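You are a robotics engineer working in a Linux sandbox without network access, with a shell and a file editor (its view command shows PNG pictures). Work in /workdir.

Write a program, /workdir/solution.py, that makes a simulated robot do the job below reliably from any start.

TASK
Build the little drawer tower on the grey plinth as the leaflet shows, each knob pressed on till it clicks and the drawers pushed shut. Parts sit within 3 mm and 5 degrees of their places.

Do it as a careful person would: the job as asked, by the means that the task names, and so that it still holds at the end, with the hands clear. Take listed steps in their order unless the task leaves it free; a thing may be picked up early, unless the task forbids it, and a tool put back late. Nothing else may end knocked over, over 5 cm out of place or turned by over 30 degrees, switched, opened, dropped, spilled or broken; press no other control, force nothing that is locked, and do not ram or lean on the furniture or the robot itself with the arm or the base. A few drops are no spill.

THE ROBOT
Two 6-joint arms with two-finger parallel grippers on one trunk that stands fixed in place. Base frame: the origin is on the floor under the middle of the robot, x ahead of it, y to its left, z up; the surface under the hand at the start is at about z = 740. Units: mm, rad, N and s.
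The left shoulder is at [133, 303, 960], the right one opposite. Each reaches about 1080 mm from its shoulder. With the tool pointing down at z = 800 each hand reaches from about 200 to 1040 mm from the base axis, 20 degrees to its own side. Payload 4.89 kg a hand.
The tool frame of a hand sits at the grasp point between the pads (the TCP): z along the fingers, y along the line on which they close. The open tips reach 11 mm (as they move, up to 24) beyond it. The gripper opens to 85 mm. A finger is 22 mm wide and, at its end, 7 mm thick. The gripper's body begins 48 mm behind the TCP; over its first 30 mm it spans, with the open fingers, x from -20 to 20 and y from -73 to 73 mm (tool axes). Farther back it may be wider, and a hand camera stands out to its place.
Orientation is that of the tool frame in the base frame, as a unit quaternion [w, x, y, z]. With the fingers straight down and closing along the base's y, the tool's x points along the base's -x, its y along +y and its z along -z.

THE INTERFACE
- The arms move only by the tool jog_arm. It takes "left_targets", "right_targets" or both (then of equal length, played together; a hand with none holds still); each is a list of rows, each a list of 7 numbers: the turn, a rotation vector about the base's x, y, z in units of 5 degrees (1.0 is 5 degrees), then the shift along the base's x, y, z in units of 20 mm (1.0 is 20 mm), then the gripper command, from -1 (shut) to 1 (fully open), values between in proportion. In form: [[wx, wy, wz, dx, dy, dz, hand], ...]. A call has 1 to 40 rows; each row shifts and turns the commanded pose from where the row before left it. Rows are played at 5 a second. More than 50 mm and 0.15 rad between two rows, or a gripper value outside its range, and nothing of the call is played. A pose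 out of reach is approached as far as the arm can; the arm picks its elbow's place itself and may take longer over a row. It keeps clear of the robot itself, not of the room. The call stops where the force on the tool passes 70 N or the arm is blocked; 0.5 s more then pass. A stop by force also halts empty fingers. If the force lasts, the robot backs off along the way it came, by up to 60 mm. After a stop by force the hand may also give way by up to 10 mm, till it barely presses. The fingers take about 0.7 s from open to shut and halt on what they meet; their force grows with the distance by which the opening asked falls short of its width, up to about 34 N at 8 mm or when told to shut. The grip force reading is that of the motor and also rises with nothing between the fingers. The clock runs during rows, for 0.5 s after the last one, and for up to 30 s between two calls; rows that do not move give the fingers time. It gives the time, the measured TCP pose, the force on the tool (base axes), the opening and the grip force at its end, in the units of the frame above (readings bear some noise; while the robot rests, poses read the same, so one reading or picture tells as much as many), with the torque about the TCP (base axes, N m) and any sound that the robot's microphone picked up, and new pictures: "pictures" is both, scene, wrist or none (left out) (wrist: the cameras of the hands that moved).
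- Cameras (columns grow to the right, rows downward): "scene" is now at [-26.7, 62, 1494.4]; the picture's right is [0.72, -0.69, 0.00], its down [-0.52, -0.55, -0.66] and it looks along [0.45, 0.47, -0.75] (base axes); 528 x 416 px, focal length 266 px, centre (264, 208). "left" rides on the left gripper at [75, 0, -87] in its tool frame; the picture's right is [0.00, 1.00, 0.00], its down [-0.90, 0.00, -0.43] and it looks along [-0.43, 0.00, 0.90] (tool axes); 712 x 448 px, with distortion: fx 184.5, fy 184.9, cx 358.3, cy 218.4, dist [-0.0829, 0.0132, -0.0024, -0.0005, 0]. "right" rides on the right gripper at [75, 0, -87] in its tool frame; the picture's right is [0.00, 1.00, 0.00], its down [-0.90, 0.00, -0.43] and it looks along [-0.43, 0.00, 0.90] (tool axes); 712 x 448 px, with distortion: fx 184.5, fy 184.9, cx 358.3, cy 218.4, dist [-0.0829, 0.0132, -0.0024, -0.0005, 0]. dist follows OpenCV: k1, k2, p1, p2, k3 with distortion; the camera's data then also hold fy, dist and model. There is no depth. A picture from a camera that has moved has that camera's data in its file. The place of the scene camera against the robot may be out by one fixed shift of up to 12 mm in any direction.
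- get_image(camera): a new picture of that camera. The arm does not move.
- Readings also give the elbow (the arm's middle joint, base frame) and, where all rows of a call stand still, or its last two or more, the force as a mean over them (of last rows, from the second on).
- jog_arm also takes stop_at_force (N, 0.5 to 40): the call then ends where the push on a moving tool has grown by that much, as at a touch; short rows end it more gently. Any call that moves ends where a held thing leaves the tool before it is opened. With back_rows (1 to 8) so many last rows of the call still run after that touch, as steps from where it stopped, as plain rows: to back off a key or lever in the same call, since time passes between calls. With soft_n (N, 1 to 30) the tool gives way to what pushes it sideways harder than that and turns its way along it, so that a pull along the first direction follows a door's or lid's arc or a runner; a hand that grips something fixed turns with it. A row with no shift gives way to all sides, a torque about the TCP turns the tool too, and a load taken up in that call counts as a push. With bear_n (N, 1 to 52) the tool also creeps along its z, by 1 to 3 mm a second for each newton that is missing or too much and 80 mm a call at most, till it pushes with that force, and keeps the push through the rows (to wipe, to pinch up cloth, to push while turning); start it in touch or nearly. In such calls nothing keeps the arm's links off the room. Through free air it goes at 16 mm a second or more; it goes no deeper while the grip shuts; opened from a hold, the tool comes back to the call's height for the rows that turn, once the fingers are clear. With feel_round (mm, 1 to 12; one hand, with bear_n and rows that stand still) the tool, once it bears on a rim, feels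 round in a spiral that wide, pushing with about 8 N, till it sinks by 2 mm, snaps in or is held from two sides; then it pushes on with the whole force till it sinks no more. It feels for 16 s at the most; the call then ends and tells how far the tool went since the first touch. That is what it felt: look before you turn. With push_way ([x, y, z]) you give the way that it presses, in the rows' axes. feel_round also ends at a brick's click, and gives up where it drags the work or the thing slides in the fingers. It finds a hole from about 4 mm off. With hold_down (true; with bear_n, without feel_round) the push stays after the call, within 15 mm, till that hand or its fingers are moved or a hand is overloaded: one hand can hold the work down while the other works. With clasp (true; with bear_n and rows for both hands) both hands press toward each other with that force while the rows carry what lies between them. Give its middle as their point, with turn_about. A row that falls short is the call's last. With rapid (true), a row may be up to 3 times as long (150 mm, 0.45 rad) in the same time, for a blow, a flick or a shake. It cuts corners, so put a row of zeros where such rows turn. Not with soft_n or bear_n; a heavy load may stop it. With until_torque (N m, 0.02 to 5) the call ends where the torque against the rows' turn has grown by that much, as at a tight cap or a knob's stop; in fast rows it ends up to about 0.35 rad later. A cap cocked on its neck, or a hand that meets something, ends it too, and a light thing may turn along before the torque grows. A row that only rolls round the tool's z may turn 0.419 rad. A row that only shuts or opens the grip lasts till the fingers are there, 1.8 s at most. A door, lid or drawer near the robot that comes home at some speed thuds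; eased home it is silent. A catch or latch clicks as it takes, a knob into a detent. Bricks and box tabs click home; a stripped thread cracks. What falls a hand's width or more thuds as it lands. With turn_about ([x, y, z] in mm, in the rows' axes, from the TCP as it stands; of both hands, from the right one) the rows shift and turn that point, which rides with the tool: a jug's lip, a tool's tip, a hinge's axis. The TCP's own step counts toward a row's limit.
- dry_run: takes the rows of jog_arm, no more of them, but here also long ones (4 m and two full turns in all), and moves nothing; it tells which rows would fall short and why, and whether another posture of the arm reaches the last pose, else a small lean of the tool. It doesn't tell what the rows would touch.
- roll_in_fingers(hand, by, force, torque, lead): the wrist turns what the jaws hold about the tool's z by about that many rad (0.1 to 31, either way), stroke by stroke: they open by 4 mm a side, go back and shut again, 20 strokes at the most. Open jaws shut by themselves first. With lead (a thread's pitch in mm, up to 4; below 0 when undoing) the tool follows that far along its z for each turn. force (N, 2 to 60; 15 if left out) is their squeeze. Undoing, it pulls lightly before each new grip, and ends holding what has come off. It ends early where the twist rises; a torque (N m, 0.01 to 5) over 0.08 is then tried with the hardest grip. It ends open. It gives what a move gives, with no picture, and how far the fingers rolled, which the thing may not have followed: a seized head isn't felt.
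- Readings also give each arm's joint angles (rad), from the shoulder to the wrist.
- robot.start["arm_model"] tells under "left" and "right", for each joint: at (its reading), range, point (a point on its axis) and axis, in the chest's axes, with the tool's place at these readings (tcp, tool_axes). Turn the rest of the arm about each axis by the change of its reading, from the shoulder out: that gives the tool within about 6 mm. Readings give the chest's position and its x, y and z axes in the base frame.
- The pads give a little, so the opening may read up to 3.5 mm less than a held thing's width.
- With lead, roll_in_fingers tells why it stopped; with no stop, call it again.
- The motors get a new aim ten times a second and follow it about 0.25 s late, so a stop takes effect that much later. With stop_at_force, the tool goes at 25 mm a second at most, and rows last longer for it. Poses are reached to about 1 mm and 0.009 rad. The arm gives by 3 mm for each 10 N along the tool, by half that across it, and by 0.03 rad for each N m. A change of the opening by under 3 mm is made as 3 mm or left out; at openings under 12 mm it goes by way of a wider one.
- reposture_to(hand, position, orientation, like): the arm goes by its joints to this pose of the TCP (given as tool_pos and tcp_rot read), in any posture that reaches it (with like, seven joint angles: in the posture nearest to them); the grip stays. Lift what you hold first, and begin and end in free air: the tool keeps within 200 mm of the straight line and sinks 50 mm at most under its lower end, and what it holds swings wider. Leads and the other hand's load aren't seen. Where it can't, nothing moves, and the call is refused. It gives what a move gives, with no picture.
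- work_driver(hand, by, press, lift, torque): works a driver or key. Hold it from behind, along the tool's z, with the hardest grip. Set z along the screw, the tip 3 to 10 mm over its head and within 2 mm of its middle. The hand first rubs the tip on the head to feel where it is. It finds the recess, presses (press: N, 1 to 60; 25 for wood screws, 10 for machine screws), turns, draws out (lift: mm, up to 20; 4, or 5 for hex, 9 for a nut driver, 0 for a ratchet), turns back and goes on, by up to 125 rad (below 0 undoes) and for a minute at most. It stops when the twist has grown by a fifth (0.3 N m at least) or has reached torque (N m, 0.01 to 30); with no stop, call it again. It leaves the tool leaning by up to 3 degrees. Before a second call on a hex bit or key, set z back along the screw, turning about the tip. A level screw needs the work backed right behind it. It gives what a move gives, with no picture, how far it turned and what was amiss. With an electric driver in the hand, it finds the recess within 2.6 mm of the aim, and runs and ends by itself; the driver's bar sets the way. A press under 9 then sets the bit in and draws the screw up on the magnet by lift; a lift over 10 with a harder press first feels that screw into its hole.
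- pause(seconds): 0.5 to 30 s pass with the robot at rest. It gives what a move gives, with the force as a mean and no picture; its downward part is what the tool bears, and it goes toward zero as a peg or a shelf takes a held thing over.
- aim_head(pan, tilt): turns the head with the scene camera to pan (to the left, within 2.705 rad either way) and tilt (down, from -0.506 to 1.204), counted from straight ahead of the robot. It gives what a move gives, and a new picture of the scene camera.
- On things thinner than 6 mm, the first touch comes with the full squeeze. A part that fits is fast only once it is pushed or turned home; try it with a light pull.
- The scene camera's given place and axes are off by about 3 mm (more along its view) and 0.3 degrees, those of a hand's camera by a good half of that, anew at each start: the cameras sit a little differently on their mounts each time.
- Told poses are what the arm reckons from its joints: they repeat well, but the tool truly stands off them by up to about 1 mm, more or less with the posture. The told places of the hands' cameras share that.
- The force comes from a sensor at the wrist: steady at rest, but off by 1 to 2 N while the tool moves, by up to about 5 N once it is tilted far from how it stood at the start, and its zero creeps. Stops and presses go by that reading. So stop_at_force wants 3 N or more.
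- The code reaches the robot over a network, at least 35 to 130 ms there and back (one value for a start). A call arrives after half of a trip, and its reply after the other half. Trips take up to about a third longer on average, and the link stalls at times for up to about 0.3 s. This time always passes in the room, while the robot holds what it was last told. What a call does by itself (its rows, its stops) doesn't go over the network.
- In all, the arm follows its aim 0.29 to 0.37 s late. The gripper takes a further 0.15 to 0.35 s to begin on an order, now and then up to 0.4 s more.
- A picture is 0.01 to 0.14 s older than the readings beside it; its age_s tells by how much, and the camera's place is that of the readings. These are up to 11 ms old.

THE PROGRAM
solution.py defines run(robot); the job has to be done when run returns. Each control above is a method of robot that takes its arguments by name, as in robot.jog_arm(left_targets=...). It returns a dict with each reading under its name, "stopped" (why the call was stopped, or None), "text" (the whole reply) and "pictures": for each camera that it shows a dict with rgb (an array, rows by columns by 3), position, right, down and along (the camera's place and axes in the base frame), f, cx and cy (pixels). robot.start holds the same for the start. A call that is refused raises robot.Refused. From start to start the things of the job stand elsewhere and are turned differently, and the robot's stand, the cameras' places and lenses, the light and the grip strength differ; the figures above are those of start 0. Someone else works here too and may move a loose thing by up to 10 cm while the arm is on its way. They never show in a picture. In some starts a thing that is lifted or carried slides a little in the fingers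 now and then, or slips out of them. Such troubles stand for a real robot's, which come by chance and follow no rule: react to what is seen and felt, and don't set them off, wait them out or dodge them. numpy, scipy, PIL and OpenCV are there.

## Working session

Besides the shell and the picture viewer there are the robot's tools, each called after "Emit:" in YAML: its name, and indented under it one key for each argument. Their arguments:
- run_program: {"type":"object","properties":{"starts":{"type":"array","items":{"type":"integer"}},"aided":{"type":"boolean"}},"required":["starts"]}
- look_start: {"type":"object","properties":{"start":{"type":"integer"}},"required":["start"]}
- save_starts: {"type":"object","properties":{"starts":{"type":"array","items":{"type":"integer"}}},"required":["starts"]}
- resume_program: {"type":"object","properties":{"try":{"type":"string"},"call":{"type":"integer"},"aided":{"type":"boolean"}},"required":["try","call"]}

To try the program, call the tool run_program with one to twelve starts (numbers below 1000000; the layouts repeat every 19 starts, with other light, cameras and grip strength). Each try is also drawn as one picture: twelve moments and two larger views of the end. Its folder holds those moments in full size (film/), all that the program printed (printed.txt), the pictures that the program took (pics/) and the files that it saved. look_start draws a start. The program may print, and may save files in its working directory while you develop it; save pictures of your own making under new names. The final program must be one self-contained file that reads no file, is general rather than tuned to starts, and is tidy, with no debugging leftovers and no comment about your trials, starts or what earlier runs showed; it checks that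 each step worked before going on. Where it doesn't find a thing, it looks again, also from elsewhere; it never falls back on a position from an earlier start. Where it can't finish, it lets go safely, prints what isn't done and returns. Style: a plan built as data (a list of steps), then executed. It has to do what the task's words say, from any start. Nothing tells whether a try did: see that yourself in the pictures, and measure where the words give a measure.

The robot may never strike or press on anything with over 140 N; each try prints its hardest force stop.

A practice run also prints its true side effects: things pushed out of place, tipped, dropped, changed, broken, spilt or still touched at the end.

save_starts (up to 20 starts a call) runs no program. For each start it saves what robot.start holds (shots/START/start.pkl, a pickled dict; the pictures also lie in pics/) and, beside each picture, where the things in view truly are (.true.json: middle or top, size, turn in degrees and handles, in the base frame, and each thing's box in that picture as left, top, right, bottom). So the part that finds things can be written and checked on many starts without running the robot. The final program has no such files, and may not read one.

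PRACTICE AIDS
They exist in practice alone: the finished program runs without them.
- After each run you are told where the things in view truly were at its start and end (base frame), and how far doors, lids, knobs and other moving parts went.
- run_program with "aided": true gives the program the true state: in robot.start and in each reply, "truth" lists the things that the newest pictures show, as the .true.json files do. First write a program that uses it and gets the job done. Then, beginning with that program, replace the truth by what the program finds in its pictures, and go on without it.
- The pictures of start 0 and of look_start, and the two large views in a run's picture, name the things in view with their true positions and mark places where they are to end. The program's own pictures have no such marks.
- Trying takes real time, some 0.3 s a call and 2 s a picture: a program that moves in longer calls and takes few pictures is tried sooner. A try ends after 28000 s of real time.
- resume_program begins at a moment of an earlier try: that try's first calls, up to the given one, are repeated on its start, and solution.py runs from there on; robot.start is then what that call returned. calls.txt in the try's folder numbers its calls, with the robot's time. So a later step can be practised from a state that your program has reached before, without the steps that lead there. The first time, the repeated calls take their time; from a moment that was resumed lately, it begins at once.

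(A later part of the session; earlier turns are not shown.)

Emit:
run_program:
  starts: [10]
  aided: true

```text
start 10: the program crashed; ended at 142 s after 39 calls; force stops 0; side effects: tw frame2 is still touched; picture: runs/016_start10/film.png
truly, at the start (base frame, mm): grey plinth middle [799.0, 64.0, 748.0], turned -126.0 degrees; tower frame middle [851.0, 265.0, 770.0], turned -135.0 degrees; little pink drawer middle [665.0, -72.0, 803.0], turned -144.0 degrees; tower frame middle [958.0, 372.0, 770.0], turned -135.0 degrees; little teal drawer middle [715.0, -141.0, 803.0], turned -144.0 degrees; tower frame middle [958.0, 157.0, 770.0], turned -135.0 degrees; little purple drawer middle [616.0, -3.0, 803.0], turned -144.0 degrees; tower top middle [1066.0, 265.0, 757.0], turned -135.0 degrees; drawer knob middle [539.0, -76.0, 752.0], turned 36.0 degrees; drawer knob middle [513.0, -213.0, 748.0], turned 33.0 degrees; drawer knob middle [610.0, -144.0, 752.0], turned 118.0 degrees; drawer tray middle [633.0, -95.0, 745.0], turned -144.0 degrees; frame tray middle [958.0, 265.0, 745.0], turned -135.0 degrees
truly, at the end (base frame, mm): grey plinth middle [799.0, 64.0, 748.0], turned -126.0 degrees; tower frame middle [851.0, 265.0, 770.0], turned -135.0 degrees; little pink drawer middle [665.0, -72.0, 803.0], turned -144.0 degrees; tower frame middle [958.0, 372.0, 770.0], turned -135.0 degrees; little teal drawer middle [715.0, -141.0, 803.0], turned -144.0 degrees; tower frame middle [958.0, 158.0, 841.0], turned -135.0 degrees; little purple drawer middle [616.0, -3.0, 803.0], turned -144.0 degrees; tower top middle [1066.0, 265.0, 757.0], turned -135.0 degrees; frame tray middle [958.0, 265.0, 745.0], turned -135.0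 degrees; leaflet middle [1063.0, -128.0, 873.0], turned -125.0 degrees; drawer tray middle [633.0, -95.0, 745.0], turned -144.0 degrees; lilac pyjama shorts middle [1282.0, 307.0, 774.0], its own corners (two of the hem, then the upper outer ends) [[1242.0, 282.0, 741.0], [1340.0, 197.0, 741.0], [1413.0, 271.0, 745.0], [1327.0, 394.0, 742.0]], the middle of its top edge [1350.0, 268.0, 741.0], 18% lying open
found frame 1 0.75 [959. 158. 770.]
   found frame 2 0.72 [851. 266. 770.]
   found top 0.71 [1066.  266.  757.]
   found frame 3 0.7 [958. 373. 771.]
   purple drawer [true off [ 0.6 -0.1  1.9] yaw -0.5]
   pink drawer [true off [0.4 0.7 2.1] yaw -0.8]
   teal drawer [true off [-0.9 -0.4  1.8] yaw -0.8]
   drawer tray [true off [ 0.2 -1.7 -1.9] yaw 179.4]
   frame tray [true off [ 3.4 -0.4 -1.1] yaw -179.9]
   leaflet [true off [-16.7  10.3  -2.1] yaw -0.2]
   knob 1 [true off [-0.4  0.9  0.2] yaw -33.1]
   knob 2 [true off [-0.2  0.2  0. ] yaw -117.9]
   knob 3 [true off [0.8 0.  0.2] yaw -36.0]
   frame 1 [true off [1.  1.3 0.3] yaw 0.1]
   frame 2 [true off [0.3 0.6 0.3] yaw 0.2]
   top [true off [-0.1  0.8 -0.3] yaw -179.9]
   frame 3 [true off [0.2 1.3 0.6] yaw 0.1]
site (0.0 0.0 0.0|0.0 -0.0 180.0) {'sites': np.int64(270), 'least': np.float64(3.7355508355348346), 'parts': [('purple drawer', 0.6), ('pink drawer', 0.5), ('teal drawer', 0.5), ('frame 1', 0.1), ('frame 2', 0.0), ('frame 3', 0.0), ('top', 0.0), ('teal drawer', 0.2), ('pink drawer', 0.3), ('purple drawer', 0.2), ('knob 1', 0.4), ('knob 2', 0.4), ('knob 3', 0.4)]}
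STEP stack frame 1 0
  take frame 1 left 0.16 grip (50.2 -5.9 47.9|-119.3 119.3 15.7)
   settle (0.6 -0.1 -0.2|0.1 -0.0 -0.0)
   sharpen frame 1 0.78 108 True change (1.0 -0.3 0.5|-0.0 -0.0 0.1) [true off [0.1 0.8 0.8] yaw 0.2]
   width 2.9 at (0.1 0.9 1.0|-0.1 -0.0 0.0)
calls 39 cpu 55
Traceback (most recent call last):
  File "solution.py", line 1644, in run
    try: _run(r)
         ~~~~^^^
  File "solution.py", line 1607, in run
    getattr(builder, step.action.replace(' ', '_'))(step)
    ~~~~~~~~~~~~~~~~~~~~~~~~~~~~~~~~~~~~~~~~~~~~~~~^^^^^^
  File "solution.py", line 1498, in stack
    arm, place = self.fetch(step)
                 ~~~~~~~~~~^^^^^^
  File "solution.py", line 1491, in fetch
    return self.take(step.part, way), inverse(self.world.tower) @ way.goal
           ~~~~~~~~~^^^^^^^^^^^^^^^^
  File "solution.py", line 1461, in take
    arm.view = arm.look()
               ~~~~~~~~^^
  File "solution.py", line 1270, in look
    best = fits[fits[1].support > fits[0].support + 0.04]
           ~~~~^^^^^^^^^^^^^^^^^^^^^^^^^^^^^^^^^^^^^^^^^^
TypeError: list indices must be integers or slices, not numpy.bool
```

```bash
cd /workdir; ls; wc -l src/*.py; cat dev/mk.py; cat dev/dbg.py
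```

```text
data
dev
lay.py
pics
runs
shots
solution.py
src
start0
   84 src/a_geo.py
  165 src/b_shapes.py
   70 src/c_robot.py
  245 src/d_vision.py
  125 src/e_finding.py
  153 src/f_room.py
  327 src/g_plan.py
  105 src/h_arm.py
  335 src/i_build.py
 1609 total
import glob,sys,re
src=''.join(open(f).read() for f in sorted(glob.glob('/workdir/src/*.py')))
if 'final' in sys.argv: src=''.join(l for l in src.splitlines(True) if '#DBG' not in l)
else: src+=open('/workdir/dev/dbg.py').read()
open('/workdir/solution.py','w').write(src); compile(src,'s','exec'); print(len(src.splitlines()),'lines')


# ---- development only
import pickle as _pickle, time as _time
_TRUTH, _CALLS = {}, []
def log(*a): print(*a, flush=True)
def show(T):
    return '(' + ' '.join(f'{v:.1f}' for v in T[:3, 3]) + '|' + ' '.join(f'{v:.1f}' for v in np.degrees(Rotation.from_matrix(T[:3, :3]).as_rotvec())) + ')'
def true_error(name, T):
    key = {'plinth': 'grey plinth', 'top': 'tower top'}.get(name, 'tower frame' if name.startswith('frame ') and 'tray' not in name else 'drawer knob' if 'knob' in name else name)
    ts = [t for t in _TRUTH.get('now', []) if t['name'].endswith(key)]
    if not ts: return ''
    c = centre_of(kind_of(name).shape, T)
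    t = min(ts, key=lambda t: np.linalg.norm(c - t['centre']))
    return f"[true off {np.round(c - t['centre'], 1)} yaw {(bearing(T[:3, 0]) - t.get('yaw', 0) + 180) % 360 - 180:.1f}]"
class _Recorder:
    def __init__(self, robot):
        self.robot, self.start, self.Refused, self.n = robot, robot.start, robot.Refused, 0
        self.file = open('replies.pkl', 'wb'); self.keep('start', {}, robot.start)
    def keep(self, name, kw, reply):
        _pickle.dump((name, kw, dict(reply)), self.file); self.file.flush()
        if reply.get('truth'):
            new = reply['truth']; names = {t['name'] for t in new}
            _TRUTH['now'] = new + [t for t in _TRUTH.get('now', []) if t['name'] not in names or 'knob' in t['name'] or 'frame' in t['name']][:60]
    def __getattr__(self, name):
        def call(**kw):
            reply = getattr(self.robot, name)(**kw); self.n += 1; self.keep(name, kw, reply)
            extra = [l for l in reply['text'].split('\n') if not l.startswith(('clock', 'left_', 'right_', 'chest', 'head pan', 'left joints', 'right joints', 'left picture', 'right picture', 'stopped in'))] if name != 'get_image' else []
            if extra or reply.get('stopped'): log(f'      #{self.n}', (reply.get('stopped') or '')[:90], '|', ' / '.join(extra)[:200])
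            return reply
        return call
_run = run
def run(robot):
    t = _time.process_time(); r = _Recorder(robot)
    try: _run(r)
    finally: log('calls', r.n, 'cpu', round(_time.process_time() - t))
```

```bash
cd /workdir; cat src/a_geo.py src/b_shapes.py src/c_robot.py
```

```text
"""Builds the little drawer tower on the grey plinth as the leaflet shows.

The parts are found by matching their edges in the hand cameras' pictures. Arms, grasps and paths are chosen by a
small planner. The job itself is the list PLAN; each step is checked and, if need be, done again.
Lengths are in mm; poses are 4 x 4 matrices in the robot's base frame unless a name says otherwise.
"""
import functools
import itertools
import math
from collections import namedtuple

import cv2
import numpy as np
from scipy.sparse.csgraph import dijkstra
from scipy.spatial import Delaunay
from scipy.spatial.transform import Rotation

# ---------------------------------------------------------------- poses

X, Y, Z = np.eye(3)


def unit(v):
    return v / np.maximum(np.linalg.norm(v, axis=-1, keepdims=True), 1e-9)


def pose(rotation=np.eye(3), position=(0, 0, 0)):
    shape = np.broadcast_shapes(np.shape(rotation)[:-2], np.shape(position)[:-1])
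    T = np.zeros(shape + (4, 4))
    T[..., :3, :3], T[..., :3, 3], T[..., 3, 3] = rotation, position, 1
    return T


def shift(position):
    return pose(position=position)


def turn(axis, degrees):
    return pose(Rotation.from_rotvec(np.multiply.outer(np.radians(degrees), axis)).as_matrix())


def aim(z, x, position=(0, 0, 0)):
    """The pose whose z axis is z and whose x axis is as near to x as can be."""
    z = unit(np.asarray(z, float))
    x = unit(x - z * np.sum(x * z, -1, keepdims=True))
    return pose(np.stack([x, np.cross(z, x), z], -1), position)


def inverse(T):
    R = np.swapaxes(T[..., :3, :3], -1, -2)
    return pose(R, -np.einsum('...ij,...j->...i', R, T[..., :3, 3]))


def carry(T, points):
    return points @ np.swapaxes(T[..., :3, :3], -1, -2) + T[..., None, :3, 3]


def twist(A, B):
    """The turn (a rotation vector) and the shift that take A to B."""
    R = B[..., :3, :3] @ np.swapaxes(A[..., :3, :3], -1, -2)
    return Rotation.from_matrix(R).as_rotvec(), B[..., :3, 3] - A[..., :3, 3]


def apart(A, B):
    """How far two poses differ, in mm and in degrees."""
    w, d = twist(A, B)
    return np.linalg.norm(d, axis=-1), np.degrees(np.linalg.norm(w, axis=-1))


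def between(A, B, step=10.0, degrees=3.0):
    """Poses on the straight way from A to B."""
    (w, d), (length, angle) = twist(A, B), apart(A, B)
    s = np.linspace(0, 1, 2 + int(max(length / step, angle / degrees)))[:, None]
    return pose(Rotation.from_rotvec(s * w).as_matrix() @ A[:3, :3], A[:3, 3] + s * d)


def heading(degrees):
    a = np.radians(degrees)
    return np.stack([np.cos(a), np.sin(a), 0 * a], -1)


def bearing(v):
    return math.degrees(math.atan2(v[1], v[0]))


# ---------------------------------------------------------------- shapes

Solid = namedtuple('Solid', 'pose half radius')       # a prism along its z with rounded corners
ALONG = {'x': np.array([Y, Z, X]).T, 'y': np.array([Z, X, Y]).T, 'z': np.eye(3)}


def block(x, y, z, radius=0.0, along='z'):
    low, high = np.sort([x, y, z]).T
    return Solid(pose(ALONG[along], (low + high) / 2), ALONG[along].T @ (high - low) / 2, radius)


def rod(x, y, z, radius):
    return block((x - radius, x + radius), (y - radius, y + radius), z, radius)


def moved(solids, T):
    return [s._replace(pose=T @ s.pose) for s in solids]


def outline(solid, piece):
    """A solid's edges in short pieces: points, the normals of the two faces that meet there, and the rounding."""
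    (a, b, c), r = solid.half, solid.radius
    spots = (np.arange(5) + 0.5) / 5
    pieces = []

    def line(start, end, n1, n2, rounding):
        length = np.linalg.norm(end - start)
        count = round(length / piece + 0.2)
        for s in (np.arange(count)[:, None] + spots) / max(count, 1):
            pieces.append(np.broadcast_arrays(start + s[:, None] * (end - start), n1, n2, rounding))

    for quarter in range(4):
        u, v = heading(90 * quarter), heading(90 * quarter + 90)
        corner = (u + v) * (a - r, b - r, 0)
        line(corner - c * Z, corner + c * Z, u, v, r)
        for end in (-Z, Z):
            rim = corner + r * u + c * end
            line(rim, rim - 2 * v * (corner @ v), u, end, 0.0)
            count = round(r / 5.5 + 0.1)
            for s in (np.arange(count)[:, None] + spots) / max(count, 1):
                out = heading(90 * (quarter + s))
                pieces.append(np.broadcast_arrays(corner + r * out + c * end, out, end, 0.0))
    points, n1, n2, rounding = np.moveaxis(np.reshape(pieces, (-1, 4, 5, 3)), 1, 0)
    R = solid.pose[:3, :3]
    return carry(solid.pose, points), n1 @ R.T, n2 @ R.T, rounding[..., :1]


def inside(solid, points):
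    beyond = np.abs((points - solid.pose[:3, 3]) @ solid.pose[:3, :3]) - solid.half
    return (beyond[..., 2] < 0) & (np.linalg.norm(np.maximum(beyond[..., :2] + solid.radius, 0), axis=-1)
                                   <= solid.radius)


class Shape:
    """A union of solids, the first of them less a hollow, with the edges that a camera can see on it."""

    def __init__(self, solids, hollow=None, piece=14.0):
        self.solids, self.hollow = solids, hollow
        prisms = solids + [hollow] * bool(hollow)
        slabs = np.array([X, Y, Z, unit(X + Y), unit(X - Y)])
        self.normals = np.array([slabs @ s.pose[:3, :3].T for s in prisms])
        self.middles = np.einsum('mkj,mj->mk', self.normals, [s.pose[:3, 3] for s in prisms])
        self.reach = np.array([np.abs(slabs) @ s.half - [0, 0, 0, 0.42 * s.radius, 0.42 * s.radius] for s in prisms])
        corners = np.array(list(itertools.product((-1, 1), repeat=3)))
        points = np.vstack([carry(s.pose, corners * s.half) for s in solids])
        self.middle, self.half = (points.max(0) + points.min(0)) / 2, np.ptp(points, axis=0) / 2
        self.corners = self.middle + corners * self.half
        outlines = [outline(s, piece) for s in solids]
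        if hollow:
            outlines.append(outline(hollow, piece))
        points, n1, n2, rounding = map(np.concatenate, zip(*outlines))
        signs = np.array([(1, 1), (1, -1), (-1, 1), (-1, -1)])
        filled = np.array([self.holds(points + 0.3 * (a * n1 + b * n2)).mean(1) > 0.5 for a, b in signs]).T
        rounded, count = rounding[:, 0, 0] > 0, filled.sum(1)
        self.groove = (count == 3) & ~rounded
        outward = np.where(self.groove[:, None], signs[filled.argmin(1)], -signs[filled.argmax(1)])
        outward[rounded] = 1
        under, over = (self.holds(points + (rounding + d) * unit(n1 + n2)).mean(1) > 0.5 for d in (-0.4, 0.4))
        keep = np.where(rounded, under & ~over, count % 2 == 1)
        self.edges = [e[keep] for e in (points, n1 * outward[:, None, :1], n2 * outward[:, None, 1:], rounding)]
        self.groove = self.groove[keep]

    def holds(self, points):
        within = [inside(s, points) for s in self.solids]
        if self.hollow:
            within[0] &= ~inside(self.hollow, points)
        return np.any(within, 0)

    def hides(self, eye, points, margin=-0.15):
        """Whether the shape lies between the eye and the points (all in the shape's axes)."""
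        normals, reach = self.normals.reshape(-1, 3).T, self.reach + margin
        if self.hollow:
            reach[-1] = self.reach[-1] + abs(margin)
        rate = ((points - eye) @ normals).astype(np.float32)
        rate[rate == 0] = 1e-6
        middle = (self.middles.ravel() - eye @ normals).astype(np.float32) / rate
        half = reach.ravel().astype(np.float32) / np.abs(rate)
        split = points.shape[:-1] + reach.shape
        enter = np.maximum((middle - half).reshape(split).max(-1), 0)
        leave = np.minimum((middle + half).reshape(split).min(-1), 1)
        hit = enter < leave
        if self.hollow:
            hit[..., 0] &= (enter[..., -1] > enter[..., 0]) | (leave[..., -1] < leave[..., 0])
        return hit[..., :len(self.solids)].any(-1)

    def seen_from(self, eye):
        """The edges as they show from the eye: points, directions, outward normals, and which of them show."""
        points, n1, n2, rounding = self.edges
        view = unit(eye - points)
        f1, f2 = np.sum(n1 * view, -1, keepdims=True), np.sum(n2 * view, -1, keepdims=True)
        skyline = f1 * f2 < 0
        out = unit(np.where(skyline & (rounding > 0), np.abs(f2) * n1 + np.abs(f1) * n2, n1 + n2))
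        points = points + rounding * out
        shows = (skyline & ~self.groove[:, None, None] | (f1 > 0) & (f2 > 0) & (rounding <= 2.5))[..., 0]
        shows[shows] = ~self.hides(eye, (points + (0.3 + 0.09 * rounding) * out)[shows])
        return points, np.cross(n1, n2), out, shows


class Stack:
    """Shapes with their poses, seen as one."""

    def __init__(self, parts):
        self.parts = parts
        self.corners = np.vstack([carry(T, shape.corners) for shape, T in parts])
        self.middle, self.half = (self.corners.max(0) + self.corners.min(0)) / 2, np.ptp(self.corners, axis=0) / 2
        self.groove = np.concatenate([shape.groove for shape, _ in parts])

    def seen_from(self, eye):
        pieces = []
        for shape, T in self.parts:
            points, along, out, shows = shape.seen_from(carry(inverse(T), eye[None])[0])
            points, along, out = carry(T, points), along @ T[:3, :3].T, out @ T[:3, :3].T
            for other, where in self.parts:
                if where is not T and shows.any():
                    ends = carry(inverse(where), np.vstack([eye, (points + 0.5 * out)[shows]]))
                    shows[shows] = ~other.hides(ends[0], ends[1:])
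            pieces.append((points, along, out, shows))
        return tuple(map(np.concatenate, zip(*pieces)))


# Sizes of the things. A thing's x runs to its right, y to its back, z up.
DESK_HEIGHT, TRAY_FLOOR = 740.0, 4.0
POSTS = list(itertools.product((-56.0, 56.0), (-52.0, 52.0)))
PLINTH_HEIGHT, STOREY, FLOOR, PEG = 10.0, 46.0, 2.2, 7.0
DRAWER_LENGTH, DRAWER_HEIGHT, STUD = 112.0, 40.8, 7.0

PLINTH = Shape([block((-63, 63), (-60, 60), (0, PLINTH_HEIGHT), 3.0)] + [rod(x, y, (10, 15), 2.6) for x, y in POSTS])
FRAME = Shape([block((-51.7, 51.7), (-58.3, 59), (0, 45.7))]
              + [rod(x, y, z, radius) for x, y in POSTS for z, radius in (((0, 45.7), 7.0), ((45.7, 53), 2.7))],
              block((-48.8, 48.8), (-58.3, 56), (FLOOR, 45.7)))
TOP = Shape([block((-63.9, 63.9), (-61, 61), (10.5, 26.5), 8.0)] + [rod(x, y, (0, 10.5), 7.0) for x, y in POSTS]
            + [block((-47, 47), (56 * s, 58.5 * s), (0, 10.5)) for s in (-1, 1)],
            block((-61.1, 61.1), (-58.2, 58.2), (13, 26.5), 5.2))
DRAWER = Shape([block((-47.8, 47.8), (0, DRAWER_LENGTH), (0, DRAWER_HEIGHT), 2.5),
                block((-2.8, 2.8), (-STUD, 0), (17.6, 23.2), 2.8, 'y')],
               block((-46, 46), (1.8, DRAWER_LENGTH - 1.8), (2, DRAWER_HEIGHT)))
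KNOB = Shape([rod(0, 0, (0, 8), 7.0), rod(0, 0, (8, 17), 10.5)], piece=8.0)
LEAFLET = Shape(moved([block((-210, 210), (0, 296), (-1, 0))], shift((0, -96, 0.5)) @ turn(X, 60)), piece=35.0)


def tray(width, depth):
    x, y = np.array([-0.5, 0.5]) * width, np.array([-0.5, 0.5]) * depth
    return Shape([block(x, y, (0, 11), 12.0)], block(x * (1 - 6 / width), y * (1 - 6 / depth), (4, 11), 9.0), 25.0)


# ---------------------------------------------------------------- the robot's build

UPPER_ARM, FOREARM, OFFSET, WRIST, HAND = 425.0, 392.0, 134.0, 100.0, 242.0
MOUNT = np.array([60.0, 420.0, 960.0])                # of the left arm; the right one is its mirror image
MIRROR = {'left': np.array([1.0, 1.0, 1.0]), 'right': np.array([1.0, -1.0, 1.0])}
LENS = np.array([75.0, 0.0, -87.0])                   # the hand camera in the tool's axes
FULL_OPENING = 85.0


def joints_for(side, T):
    """Joint angles for tool poses (NaN where out of reach), with the elbow up."""
    z, x = T[..., :3, 2] * MIRROR[side], T[..., :3, 0] * MIRROR[side]
    d = T[..., :3, 3] * MIRROR[side] - HAND * z - MOUNT
    with np.errstate(invalid='ignore'):
        pan = np.arctan2(d[..., 1], d[..., 0]) + np.arcsin(OFFSET / np.hypot(d[..., 0], d[..., 1]))
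        ahead = heading(np.degrees(pan))
        pitch = np.arctan2(-np.sum(z * ahead, -1), -z[..., 2])
        out, up = np.sum(d * ahead, -1) - WRIST * np.cos(pitch), d[..., 2] + WRIST * np.sin(pitch)
        elbow = np.arccos((out ** 2 + up ** 2 - UPPER_ARM ** 2 - FOREARM ** 2) / (2 * UPPER_ARM * FOREARM))
        lift = np.arctan2(out, up) - np.arctan2(FOREARM * np.sin(elbow), UPPER_ARM + FOREARM * np.cos(elbow))
        swing = np.arccos(np.clip(-np.sum(z * np.cross(Z, ahead), -1), -1, 1))
    link = ahead * np.cos(pitch)[..., None] - Z * np.sin(pitch)[..., None]
    roll = np.arctan2(np.sum(np.cross(z, link) * x, -1), -np.sum(link * x, -1))
    return np.stack([-pan, lift, elbow, lift + elbow - pitch, swing, roll], -1)


def posture(side, q):
    """The tool's pose and the arm's corners (shoulder, elbow twice, wrist three times) for joint angles."""
    pan, lift, elbow, bend, swing, roll = np.moveaxis(q, -1, 0)[..., None]
    ahead = heading(np.degrees(-pan[..., 0]))
    across, pitch = np.cross(Z, ahead), lift + elbow - bend

    def lean(angle):
        return ahead * np.sin(angle) + Z * np.cos(angle)

    link = lean(pitch + math.pi / 2)
    corners = np.cumsum([MOUNT - 138 * across, UPPER_ARM * lean(lift), 131 * across, FOREARM * lean(lift + elbow),
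                         -127 * across, WRIST * link], 0)
    z = -across * np.cos(swing) - lean(pitch) * np.sin(swing)
    x = -link * np.cos(roll) + np.cross(z, link) * np.sin(roll)
    m = MIRROR[side]
    return aim(z * m, x * m, (corners[-1] + HAND * z) * m), np.moveaxis(corners, 0, -2) * m


def fingertip(opening):
    """How far the tips reach beyond the TCP; the fingers swing on links."""
    return math.sqrt(57.5 ** 2 - (opening / 2 - 5.6) ** 2) - 33.0


def pads(opening):
    """The two fingertips as a camera sees them: a dark pad on a lighter holder each."""
    tip = fingertip(opening) + 0.35
    return Shape([block((-10.8, 10.8), (s * (opening / 2 + inner), s * (opening / 2 + outer)), (tip - 37.2, tip))
                  for s in (-1, 1) for inner, outer in ((0.15, 1.45), (1.85, 6.85))], piece=7.0)


@functools.lru_cache(64)
def hand_balls(opening):
    """The hand as balls (x, y, z, radius) in the tool's axes: the fingers, and the rest with the camera."""
    tip, half = fingertip(opening), opening / 2
    fingers = [(x, s * (half + 3.7), tip - back, 5.5) for s in (-1, 1) for x in (-7, 7) for back in (4, 14, 24)]
    rest = [(0, 0, -105, 42), (0, 0, -145, 42), (0, 0, -190, 42), (45, 0, -100, 22), (72, 0, -92, 24)]
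    for s in (-1, 1):
        rest += [(x, s * (half + 8), tip - 43, 11) for x in (-10, 10)]
        rest += [(0, s * (half + 10), tip - 30, 12), (0, s * (half + 22), tip - 49, 15),
                 (0, s * (half / 2 + 10), -52, 22), (0, s * (half / 2 + 38), -57, 17),
                 (0, s * 54, -76, 20), (0, s * 20, -76, 26)]
    return np.array(fingers, float), np.array(rest, float)
```

```bash
cd /workdir; cat src/d_vision.py src/e_finding.py
```

```text
# ---------------------------------------------------------------- seeing

Fit = namedtuple('Fit', 'pose support seen spread')   # support: share of the visible edges that the pictures show

SIGHT = 750.0                                         # a camera tells little of what lies further off


def camera_pose(picture):
    return aim(picture['along'], np.array(picture['right']), picture['position'])


class View:
    """A hand camera's picture with its geometry. `slip` corrects the camera's told place on the hand."""

    def __init__(self, picture, tool, opening, slip=np.eye(4)):
        self.rgb = np.ascontiguousarray(picture['rgb'], np.float32)
        self.camera = tool @ slip @ inverse(tool) @ camera_pose(picture)
        self.eye, self.tool, self.opening = self.camera[:3, 3], tool, opening
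        self.focal = np.array([picture['f'], picture.get('fy', picture['f'])])
        self.centre = np.array([picture['cx'], picture['cy']]) - 0.5
        self.distortion = picture.get('dist', [0.0] * 5)
        self.pads, self.load = pads(opening), []
        self.hsv = cv2.cvtColor(cv2.GaussianBlur(self.rgb, (0, 0), 0.8), cv2.COLOR_RGB2HSV)

    def project(self, points):
        """Pixels of points; those behind the camera land far outside the picture."""
        local = (points - self.eye) @ self.camera[:3, :3]
        depth = np.maximum(local[..., 2], 1e-3 * np.linalg.norm(local, axis=-1) + 1e-6)
        x, y = np.clip(local[..., 0] / depth, -4, 4), np.clip(local[..., 1] / depth, -4, 4)
        k1, k2, p1, p2, k3 = self.distortion
        r2 = x * x + y * y
        scale = 1 + r2 * (k1 + r2 * (k2 + r2 * k3))
        return np.stack([x * scale + 2 * p1 * x * y + p2 * (r2 + 2 * x * x),
                         y * scale + p1 * (r2 + 2 * y * y) + 2 * p2 * x * y], -1) * self.focal + self.centre

    def frames(self, pixels):
        return np.all((pixels > 4) & (pixels < np.array(self.rgb.shape[1::-1]) - 5), -1)

    def behind_hand(self, points):
        to_tool = inverse(self.tool)
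        eye, local = carry(to_tool, self.eye[None])[0], carry(to_tool, points)
        balls = np.array([b for b in hand_balls(self.opening)[1] if b[0] < 40])
        rays, offsets = local - eye, balls[:, :3] - eye
        nearest = unit(rays) @ offsets.T
        hit = (np.sum(offsets ** 2, -1) - nearest ** 2 < (balls[:, 3] + 1) ** 2) & (nearest > 0)
        hidden = (hit & (nearest < np.linalg.norm(rays, axis=-1)[..., None] + 10)).any(-1)
        return hidden | self.pads.hides(eye, local, 1.2)

    def in_sight(self, points, others):
        clear = self.frames(self.project(points)) & ~self.behind_hand(points)
        for other, where in [*others, *self.load]:
            back = inverse(where)
            clear[clear] = ~other.hides(carry(back, self.eye[None])[0], carry(back, points[clear]), -0.4)
        return clear

    def sample(self, pixels, image=None, method=cv2.INTER_LINEAR):
        image = self.rgb if image is None else image
        grid = pixels.reshape(len(pixels), -1, 2).astype(np.float32)
        values = cv2.remap(image, grid, None, method, borderMode=cv2.BORDER_REPLICATE)
        return values.reshape(pixels.shape[:-1] + image.shape[2:])

    def rays(self, pixels):
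        lens = np.array([[self.focal[0], 0, self.centre[0]], [0, self.focal[1], self.centre[1]], [0, 0, 1]])
        flat = cv2.undistortPointsIter(pixels[:, None], lens, np.array(self.distortion, float), None, None,
                                       (cv2.TERM_CRITERIA_COUNT, 25, 0))[:, 0]
        return unit(np.column_stack([flat, np.ones(len(flat))]) @ self.camera[:3, :3].T)

    def edgels(self):
        """Rays through the picture's edge pixels, and rays one pixel further along each edge."""
        level = 600 * np.log(cv2.GaussianBlur(self.rgb, (0, 0), 0.7) + 35)
        gx, gy = (cv2.Sobel(level, cv2.CV_32F, *order) for order in ((1, 0), (0, 1)))
        rows, columns = np.nonzero(cv2.Canny(gx.astype(np.int16), gy.astype(np.int16), 90, 170, L2gradient=True))
        xx, xy, yy = (cv2.blur(g.sum(-1), (3, 3))[rows, columns] for g in (gx * gx, gx * gy, gy * gy))
        along = heading(np.degrees(0.5 * np.arctan2(2 * xy, xx - yy)) + 90)[:, :2]
        pixels = np.column_stack([columns, rows]).astype(float)
        rays = self.rays(pixels)
        free = ~self.behind_hand(self.eye + 400 * rays)
        return rays[free], self.rays(pixels + along)[free]

    def edgels_on(self, height):
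        """Where the edge pixels would lie on a level plane, and their directions there in degrees."""
        rays, further = self.edgels
        near = (height - self.eye[2]) * rays[:, 2] > (height - self.eye[2]) ** 2 / SIGHT
        a, b = (self.eye[:2] + r[near, :2] * (height - self.eye[2]) / r[near, 2:] for r in (rays, further))
        return a, np.degrees(np.arctan2(*(b - a).T[::-1]))

    def edges(self, shape, T, others):
        """The shape's edge points in the base frame, their directions, which are in sight and which are grooves."""
        points, along, _, shows = shape.seen_from(carry(inverse(T), self.eye[None])[0])
        points, along = carry(T, points), along @ T[:3, :3].T
        if shape is not self.pads:
            shows[shows] = self.in_sight(points[shows], others)
        rows = shows.sum(1) >= 3
        return points[rows], along[rows], shows[rows], shape.groove[rows]


def steps_near(view, points, along, shows, groove, pivot, doubt):
    """For each edge piece: how its pixel moves with the pose, and the steps in the picture that lie near it."""
    pixels = view.project(points)
    rates = np.stack([view.project(points + 0.1 * axis) - pixels for axis in (X, Y, Z)], -1) / 0.1
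    tangent = np.einsum('cpij,cpj->cpi', rates, along)
    normal = unit(tangent) @ [[0, -1], [1, 0]]
    gain = np.einsum('cpi,cpij->cpj', normal, rates)
    share = (shows / shows.sum(1, keepdims=True))[..., None]
    motion = np.sum(np.concatenate([gain, np.cross(points - pivot, gain)], -1) * share, 1)
    reach = np.clip(2.5 * np.linalg.norm(motion @ doubt, axis=1) + 2, 3, 16)
    offsets = np.arange(-2 * math.ceil(reach.max()) - 2, 2 * math.ceil(reach.max()) + 3) / 2
    strips = view.sample(pixels[:, :, None] + normal[:, :, None] * offsets[:, None], method=cv2.INTER_CUBIC)
    profile = np.sum(strips * share[..., None], 1)
    slope = np.linalg.norm(profile[:, 2:] - profile[:, :-2], axis=-1)
    before, here, after = slope[:, :-2], slope[:, 1:-1], slope[:, 2:]
    places = offsets[2:-2] + 0.25 * (before - after) / np.minimum(before - 2 * here + after, -1e-6)
    contrast = here / (np.linalg.norm(profile[:, 2:-2], axis=-1) + 60)
    strength = contrast ** 2 / (contrast ** 2 + 0.025 ** 2) * (0.7 + 0.3 * np.minimum(contrast / 0.15, 1))
    strength *= (here > before) & (here >= after) & (np.abs(offsets[2:-2]) <= reach[:, None])
    best = np.argsort(-strength, 1)[:, :6]
    length = np.linalg.norm(pixels[:, -1] - pixels[:, 0], axis=-1) * shows.mean(1)
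    return (motion, np.take_along_axis(places, best, 1), np.take_along_axis(strength, best, 1),
            np.minimum(length / 8, 1) * np.where(groove, 0.5, 1))


def fit(shape, guess, views, mm, degrees, others=(), axes=np.eye(3), rounds=3):
    """The pose near the guess at which the shape's edges meet those in the views.

    mm and degrees tell how far off the guess may be along and about each of the axes; others may hide the shape.
    """
    doubt = np.kron(np.eye(2), axes) * np.concatenate([np.broadcast_to(mm, 3), np.radians(np.broadcast_to(degrees, 3))])
    centre = carry(guess, shape.middle[None])[0]
    state, T, wide = np.zeros(6), guess, True
    for _ in range(rounds):
        pivot = carry(T, shape.middle[None])[0]
        sights = [(view, *view.edges(shape, T, others)) for view in views]
        found = [steps_near(*sight, pivot, doubt * (1 if wide else 0.15)) for sight in sights if len(sight[1])]
        if not found:
            return Fit(guess, 0.0, 0.0, np.full(3, np.inf))
        motion, places, strength, weight = map(np.concatenate, zip(*found))
        motion = motion @ doubt
        trials = state + np.random.default_rng(0).normal(size=(60 if wide else 1, 6)) * wide
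        trials[0] = state
        for blur in (2.5, 2.0, 1.5, 1.1, 0.8, 0.6, 0.5) if wide else (0.8, 0.6, 0.5, 0.45):
            misses = places - ((trials - state) @ motion.T)[..., None]
            pull = strength * np.exp(-0.5 * (misses / blur) ** 2)
            pull *= weight[:, None] / (pull.sum(-1, keepdims=True) + 0.25) / blur ** 2
            stiffness = np.einsum('tc,ci,cj->tij', pull.sum(-1), motion, motion, optimize=True) + np.eye(6)
            force = np.sum(pull * misses, -1) @ motion - trials
            trials = trials + np.linalg.solve(stiffness, force[..., None])[..., 0]
        misses = places - ((trials - state) @ motion.T)[..., None]
        matched = np.max(strength * np.exp(-0.5 * (misses / 0.6) ** 2), -1) @ weight
        best = np.argmax(matched - 0.25 * np.sum(trials ** 2, 1))
        wide = wide and np.abs(motion @ (trials[best] - state)).max() > 5
        state = trials[best]
        change = doubt @ state
        T = pose(Rotation.from_rotvec(change[3:]).as_matrix(), centre + change[:3]) @ shift(-centre) @ guess
    spread = np.sqrt(np.diag(doubt @ np.linalg.inv(stiffness[best]) @ doubt.T))[:3]
    return Fit(T, matched[best] / weight.sum(), weight.sum(), spread)


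def judge(shape, T, views, others):
    """Support and amount of the edges seen at a pose, allowing each view its own small error."""
    fits = [fit(shape, T, [view], 0.8, 0.3, others, rounds=1) for view in views]
    seen = sum(f.seen for f in fits)
    return sum(f.support * f.seen for f in fits) / max(seen, 1e-6), seen


def tint(hue):
    """Tells how much each pixel looks like plastic of this hue."""
    def likeness(view):
        off = np.abs((view.hsv[..., 0] - hue + 180) % 360 - 180)
        return np.clip((32 - off) / 8, 0, 1) * np.clip((view.hsv[..., 1] - 0.1) / 0.1, 0, 1)
    return likeness


def grey(view):
    """Tells how much each pixel looks grey or white under the room's light."""
    return np.clip((0.36 - view.hsv[..., 1]) / 0.1, 0, 1)


def coverage(shape, T, views, likeness, others):
    """How much of what shows of the shape has the right colour."""
    inner = shape.middle + 0.8 * shape.half * (np.indices((5, 5, 5)).reshape(3, -1).T / 2 - 1)
    values = [0.5]
    for view in views:
        spots = carry(T, inner[shape.hides(carry(inverse(T), view.eye[None])[0], inner, 2.0)])
        spots = spots[view.in_sight(spots, others)]
        if len(spots):
            values += list(view.sample(view.project(spots), likeness(view)).ravel())
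    return float(np.mean(values))


def likely_places(shape, rest, likeness, views, region, turns, count):
    """Poses in the region (lowest and highest x, y) at which the shape's upper edges and colour show in the views.

    rest is the shape's pose when it lies around the origin; it is tried at the headings in turns.
    """
    points, along, out, shows = shape.seen_from(carry(inverse(rest), 5000 * Z[None])[0])
    points, along, out = carry(rest, points[:, 2]), along[:, 2] @ rest[:3, :3].T, out[:, 2] @ rest[:3, :3].T
    upper = out[:, 2] > (-0.3 if shape in (KNOB, LEAFLET) else 0.3)
    keep = shows[:, 2] & ~shape.groove & upper & (points[:, 2] < points[:, 2].min() + 125)
    points, angles = points[keep], np.degrees(np.arctan2(along[keep, 1], along[keep, 0]))
    slanted = np.abs(along[keep, 2]) > 0.45
    inner = 0.7 * points[::3] + 0.3 * (points.max(0) + points.min(0)) / 2
    cell = float(np.clip(shape.half.max() / 18, 1.5, 5))
    border = int(np.linalg.norm(points[:, :2], axis=1).max() / cell) + 2
    corner = np.asarray(region[0], float) - border * cell
    size = ((region[1] - np.asarray(region[0])) / cell).astype(int) + 1
    grid = corner + cell * np.moveaxis(np.indices(size + 2 * border), 0, -1)

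    @functools.cache
    def evidence(level):
        """On a level plane: twelve maps of edges by direction, one of any edges, and one of the colour."""
        height = DESK_HEIGHT + TRAY_FLOOR / 2 + cell * level
        votes, watchers = np.zeros((14,) + grid.shape[:2], np.float32), 0.3
        plane = np.dstack([grid, np.full(grid.shape[:2], height)])
        for view in views:
            pixels, distance = view.project(plane), np.linalg.norm(plane - view.eye, axis=-1)
            free = cv2.resize(np.float32(~view.behind_hand(plane[::4, ::4])), distance.shape[::-1])
            weight = view.frames(pixels) * (distance < SIGHT) * free * np.float32(np.minimum(300 / distance, 1) ** 2)
            spots, directions = view.edgels_on(height)
            index = np.round((spots - corner) / cell).astype(int)
            within = np.all((index >= 0) & (index < grid.shape[:2]), 1)
            marks = np.zeros((13,) + grid.shape[:2], np.float32)
            for nudge in (-8, 8):
                marks[np.round((directions[within] + nudge) / 15).astype(int) % 12, *index[within].T] = 1
            marks[12] = marks.max(0)
            for layer, mark in zip(votes, marks):
                layer += weight * (0.3 * mark + 0.7 * cv2.dilate(mark, np.ones((3, 3), np.uint8)))
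            votes[13] += weight * view.sample(pixels, likeness(view))
            watchers = watchers + weight
        return votes / watchers

    def gather(spots, layers, yaw):
        cells = np.round(carry(turn(Z, yaw), spots) / cell).astype(int) + (border, border, 0)
        return sum(evidence(k)[layer, i:i + size[0], j:j + size[1]] for (i, j, k), layer in zip(cells, layers))

    scores = np.array([gather(points, np.where(slanted, 12, np.round((angles + yaw) / 15).astype(int) % 12), yaw)
                       * (0.2 * len(inner) + gather(inner, [13] * len(inner), yaw)) for yaw in turns])
    places = []
    while len(places) < count and scores.max() > 0:
        k, i, j = np.unravel_index(scores.argmax(), scores.shape)
        places.append(shift([*grid[i + border, j + border], DESK_HEIGHT + TRAY_FLOOR / 2]) @ turn(Z, turns[k]) @ rest)
        alike, near = np.abs((turns - turns[k] + 180) % 360 - 180) < 25, int(max(5, 0.3 * shape.half.max() / cell))
        scores[alike, max(i - near, 0):i + near + 1, max(j - near, 0):j + near + 1] = 0
    return places


# ---------------------------------------------------------------- finding the things

Kind = namedtuple('Kind', 'shape likeness period doubtful rests lookalikes')


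def kind(shape, likeness, period, doubtful, rests=(np.eye(4),), lookalikes=()):
    """period: the turn about its z after which it is the same; rests: how it can lie, the usual way first."""
    corners = [carry(R, shape.corners) for R in rests]
    rests = [shift(-np.append(c[:, :2].mean(0), c[:, 2].min())) @ R for c, R in zip(corners, rests)]
    return Kind(shape, likeness, period, doubtful, rests, lookalikes)


BOX_RESTS = [turn(X, 0), turn(X, -90), turn(Y, 90), turn(Y, -90), turn(X, 180)]
KINDS = {
    'frame tray': kind(tray(310, 310), grey, 90, 0.3),
    'drawer tray': kind(tray(220, 270), grey, 180, 0.3),
    'leaflet': kind(LEAFLET, grey, 360, 0.55),
    'plinth': kind(PLINTH, grey, 180, 0.38, lookalikes=(90,)),
    'frame': kind(FRAME, grey, 360, 0.36, BOX_RESTS, (90, 180, 270)),
    'top': kind(TOP, grey, 180, 0.33, BOX_RESTS[::4], (90,)),
    'knob': kind(KNOB, grey, 0, 0.42, [turn(X, 0), turn(X, 90), turn(X, 180)]),
    **{f'{colour} drawer': kind(DRAWER, tint(hue), 360, 0.3, [BOX_RESTS[1], BOX_RESTS[0]] + BOX_RESTS[2:])
       for colour, hue in (('pink', 350), ('teal', 165), ('purple', 275))},
}


def kind_of(name):
    return KINDS[name.rstrip(' 0123456789')]


def centre_of(shape, T):
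    return carry(T, shape.middle[None])[..., 0, :]


def neighbours(shape, T, things):
    """Those of the things (shape, pose) that stand near enough to hide some of this one."""
    reach = shape.half.max() + 120
    return [(other, where) for other, where in things if other.half.max() < 100 or other is LEAFLET
            if np.linalg.norm(centre_of(other, where) - centre_of(shape, T)) < other.half.max() + reach]


def overlap(shape, T, other, where):
    """Whether two things would be in one another; what lies on a tray is not."""
    if other.half[2] < 6 < shape.half[2] and shape is not PLINTH or shape.half[2] < 6 < other.half[2]:
        return False
    inner = shape.middle + 0.75 * shape.half * (np.indices((5, 5, 5)).reshape(3, -1).T / 2 - 1)
    local = carry(inverse(where) @ T, inner)
    return np.any(local[:, 2] < 1.7 * (local[:, 1] + 96), where=np.all(np.abs(local[:, :2]) < (210, 96), 1)) \
        if other is LEAFLET else np.all(np.abs(local - other.middle) < other.half, 1).any()


def best_views(shape, T, views, others, count=4):
    """The views that show most of the shape, near ones first."""
    def worth(view):
        points = carry(T, shape.corners)
        return view.in_sight(points, others).sum() / np.linalg.norm(points.mean(0) - view.eye) ** 2
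    return sorted(views, key=worth, reverse=True)[:count]


def hollowness(T, views, others):
    """Above zero where the drawer's side that should be open looks darker than its closed one."""
    spots = np.array(list(itertools.product((-30, -10, 10, 30), (12, 22, 32, 42), (0,))), float)
    front = carry(T, spots[:, [0, 2, 1]] * (1, 1, 0.7))
    votes = 0.0
    for view, (sign, height) in itertools.product(views, ((1, DRAWER_HEIGHT), (-1, 0))):
        side = carry(T, spots + height * Z)
        facing = sign * unit(view.eye - side.mean(0)) @ T[:3, 2]
        side, top = side[view.in_sight(side, others)], front[view.in_sight(front, others)]
        if facing > 0.15 and len(side) > 3 and len(top) > 3:
            ratio = np.divide(*(np.median(view.sample(view.project(p), view.hsv[..., 2])) for p in (side, top)))
            nearness = (250 / np.linalg.norm(view.eye - side.mean(0))) ** 2
            votes += sign * np.clip(0.45 - ratio, -0.2, 0.2) * min(facing, 0.5) * len(side) * nearness
    return votes


def inspect(sort, guess, views, things):
    """Fits a thing near a rough guess. Returns how well the pictures bear it out, and its pose."""
    shape = sort.shape
    others = neighbours(shape, guess, things)
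    views = best_views(shape, guess, views, others)
    loose = np.clip(shape.half.max() / 12, 2.5, 8)
    T = fit(shape, guess, views, (loose, loose, 2.5), (1.5, 1.5, 3), others).pose
    support, seen = judge(shape, T, views, others)
    enough = min(shape.half.max() / 3, 15)
    return support * seen / (seen + enough) * min(1.0, coverage(shape, T, views, sort.likeness, others) / 0.8), T


def right_way_round(sort, T, views, things):
    """The pose, or that of its lookalikes which the pictures bear out best."""
    shape = sort.shape
    if shape is DRAWER and T[2, 1] < -0.9 and hollowness(T, views, neighbours(shape, T, things)) < 0:
        return T @ shift(shape.middle) @ turn(Y, 180) @ shift(-shape.middle)
    if not sort.lookalikes or T[2, 2] < 0.9:
        return T
    return max((inspect(sort, T @ turn(Z, angle), views, things) for angle in (0, *sort.lookalikes)), key=first)[1]


def first(pair):
    return pair[0]


def recognise(names, views, centre, radius, things, fallen=False):
    """Poses of the named things around a centre, among known things (shape, pose). Those not seen are left out."""
    offers, region = [], np.add.outer([-radius, radius], centre[:2])
    for label, sort in KINDS.items():
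        number = sum(kind_of(name) is sort for name in names)
        for rest in sort.rests[:None if fallen else 1] if number else ():
            step = np.clip(330 // sort.shape.half.max(), 3, 30)
            turns = np.arange(0, sort.period or (360 if abs(rest[2, 2]) < 0.5 else 1), step)
            guesses = likely_places(sort.shape, rest, sort.likeness, views, region, turns, 20 + 10 * number)
            guesses = [T for T in guesses if not any(overlap(sort.shape, T, *thing) for thing in things)]
            offers += [(*inspect(sort, T, views, things), sort) for T in guesses[:6 + 6 * number]]
    found = {}

    def besides(name):
        return things + [(kind_of(other).shape, T) for other, T in found.items() if other != name]

    for score, T, sort in sorted(offers, key=first, reverse=True):
        free = [name for name in names if kind_of(name) is sort and name not in found]
        if free and score > sort.doubtful and not any(overlap(sort.shape, T, *thing) for thing in besides(None)):
            found[free[0]] = T
            log('   found', free[0], round(score, 2), centre_of(sort.shape, T).round())  #DBG
    return {name: right_way_round(kind_of(name), T, views, besides(name)) for name, T in found.items()}
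```

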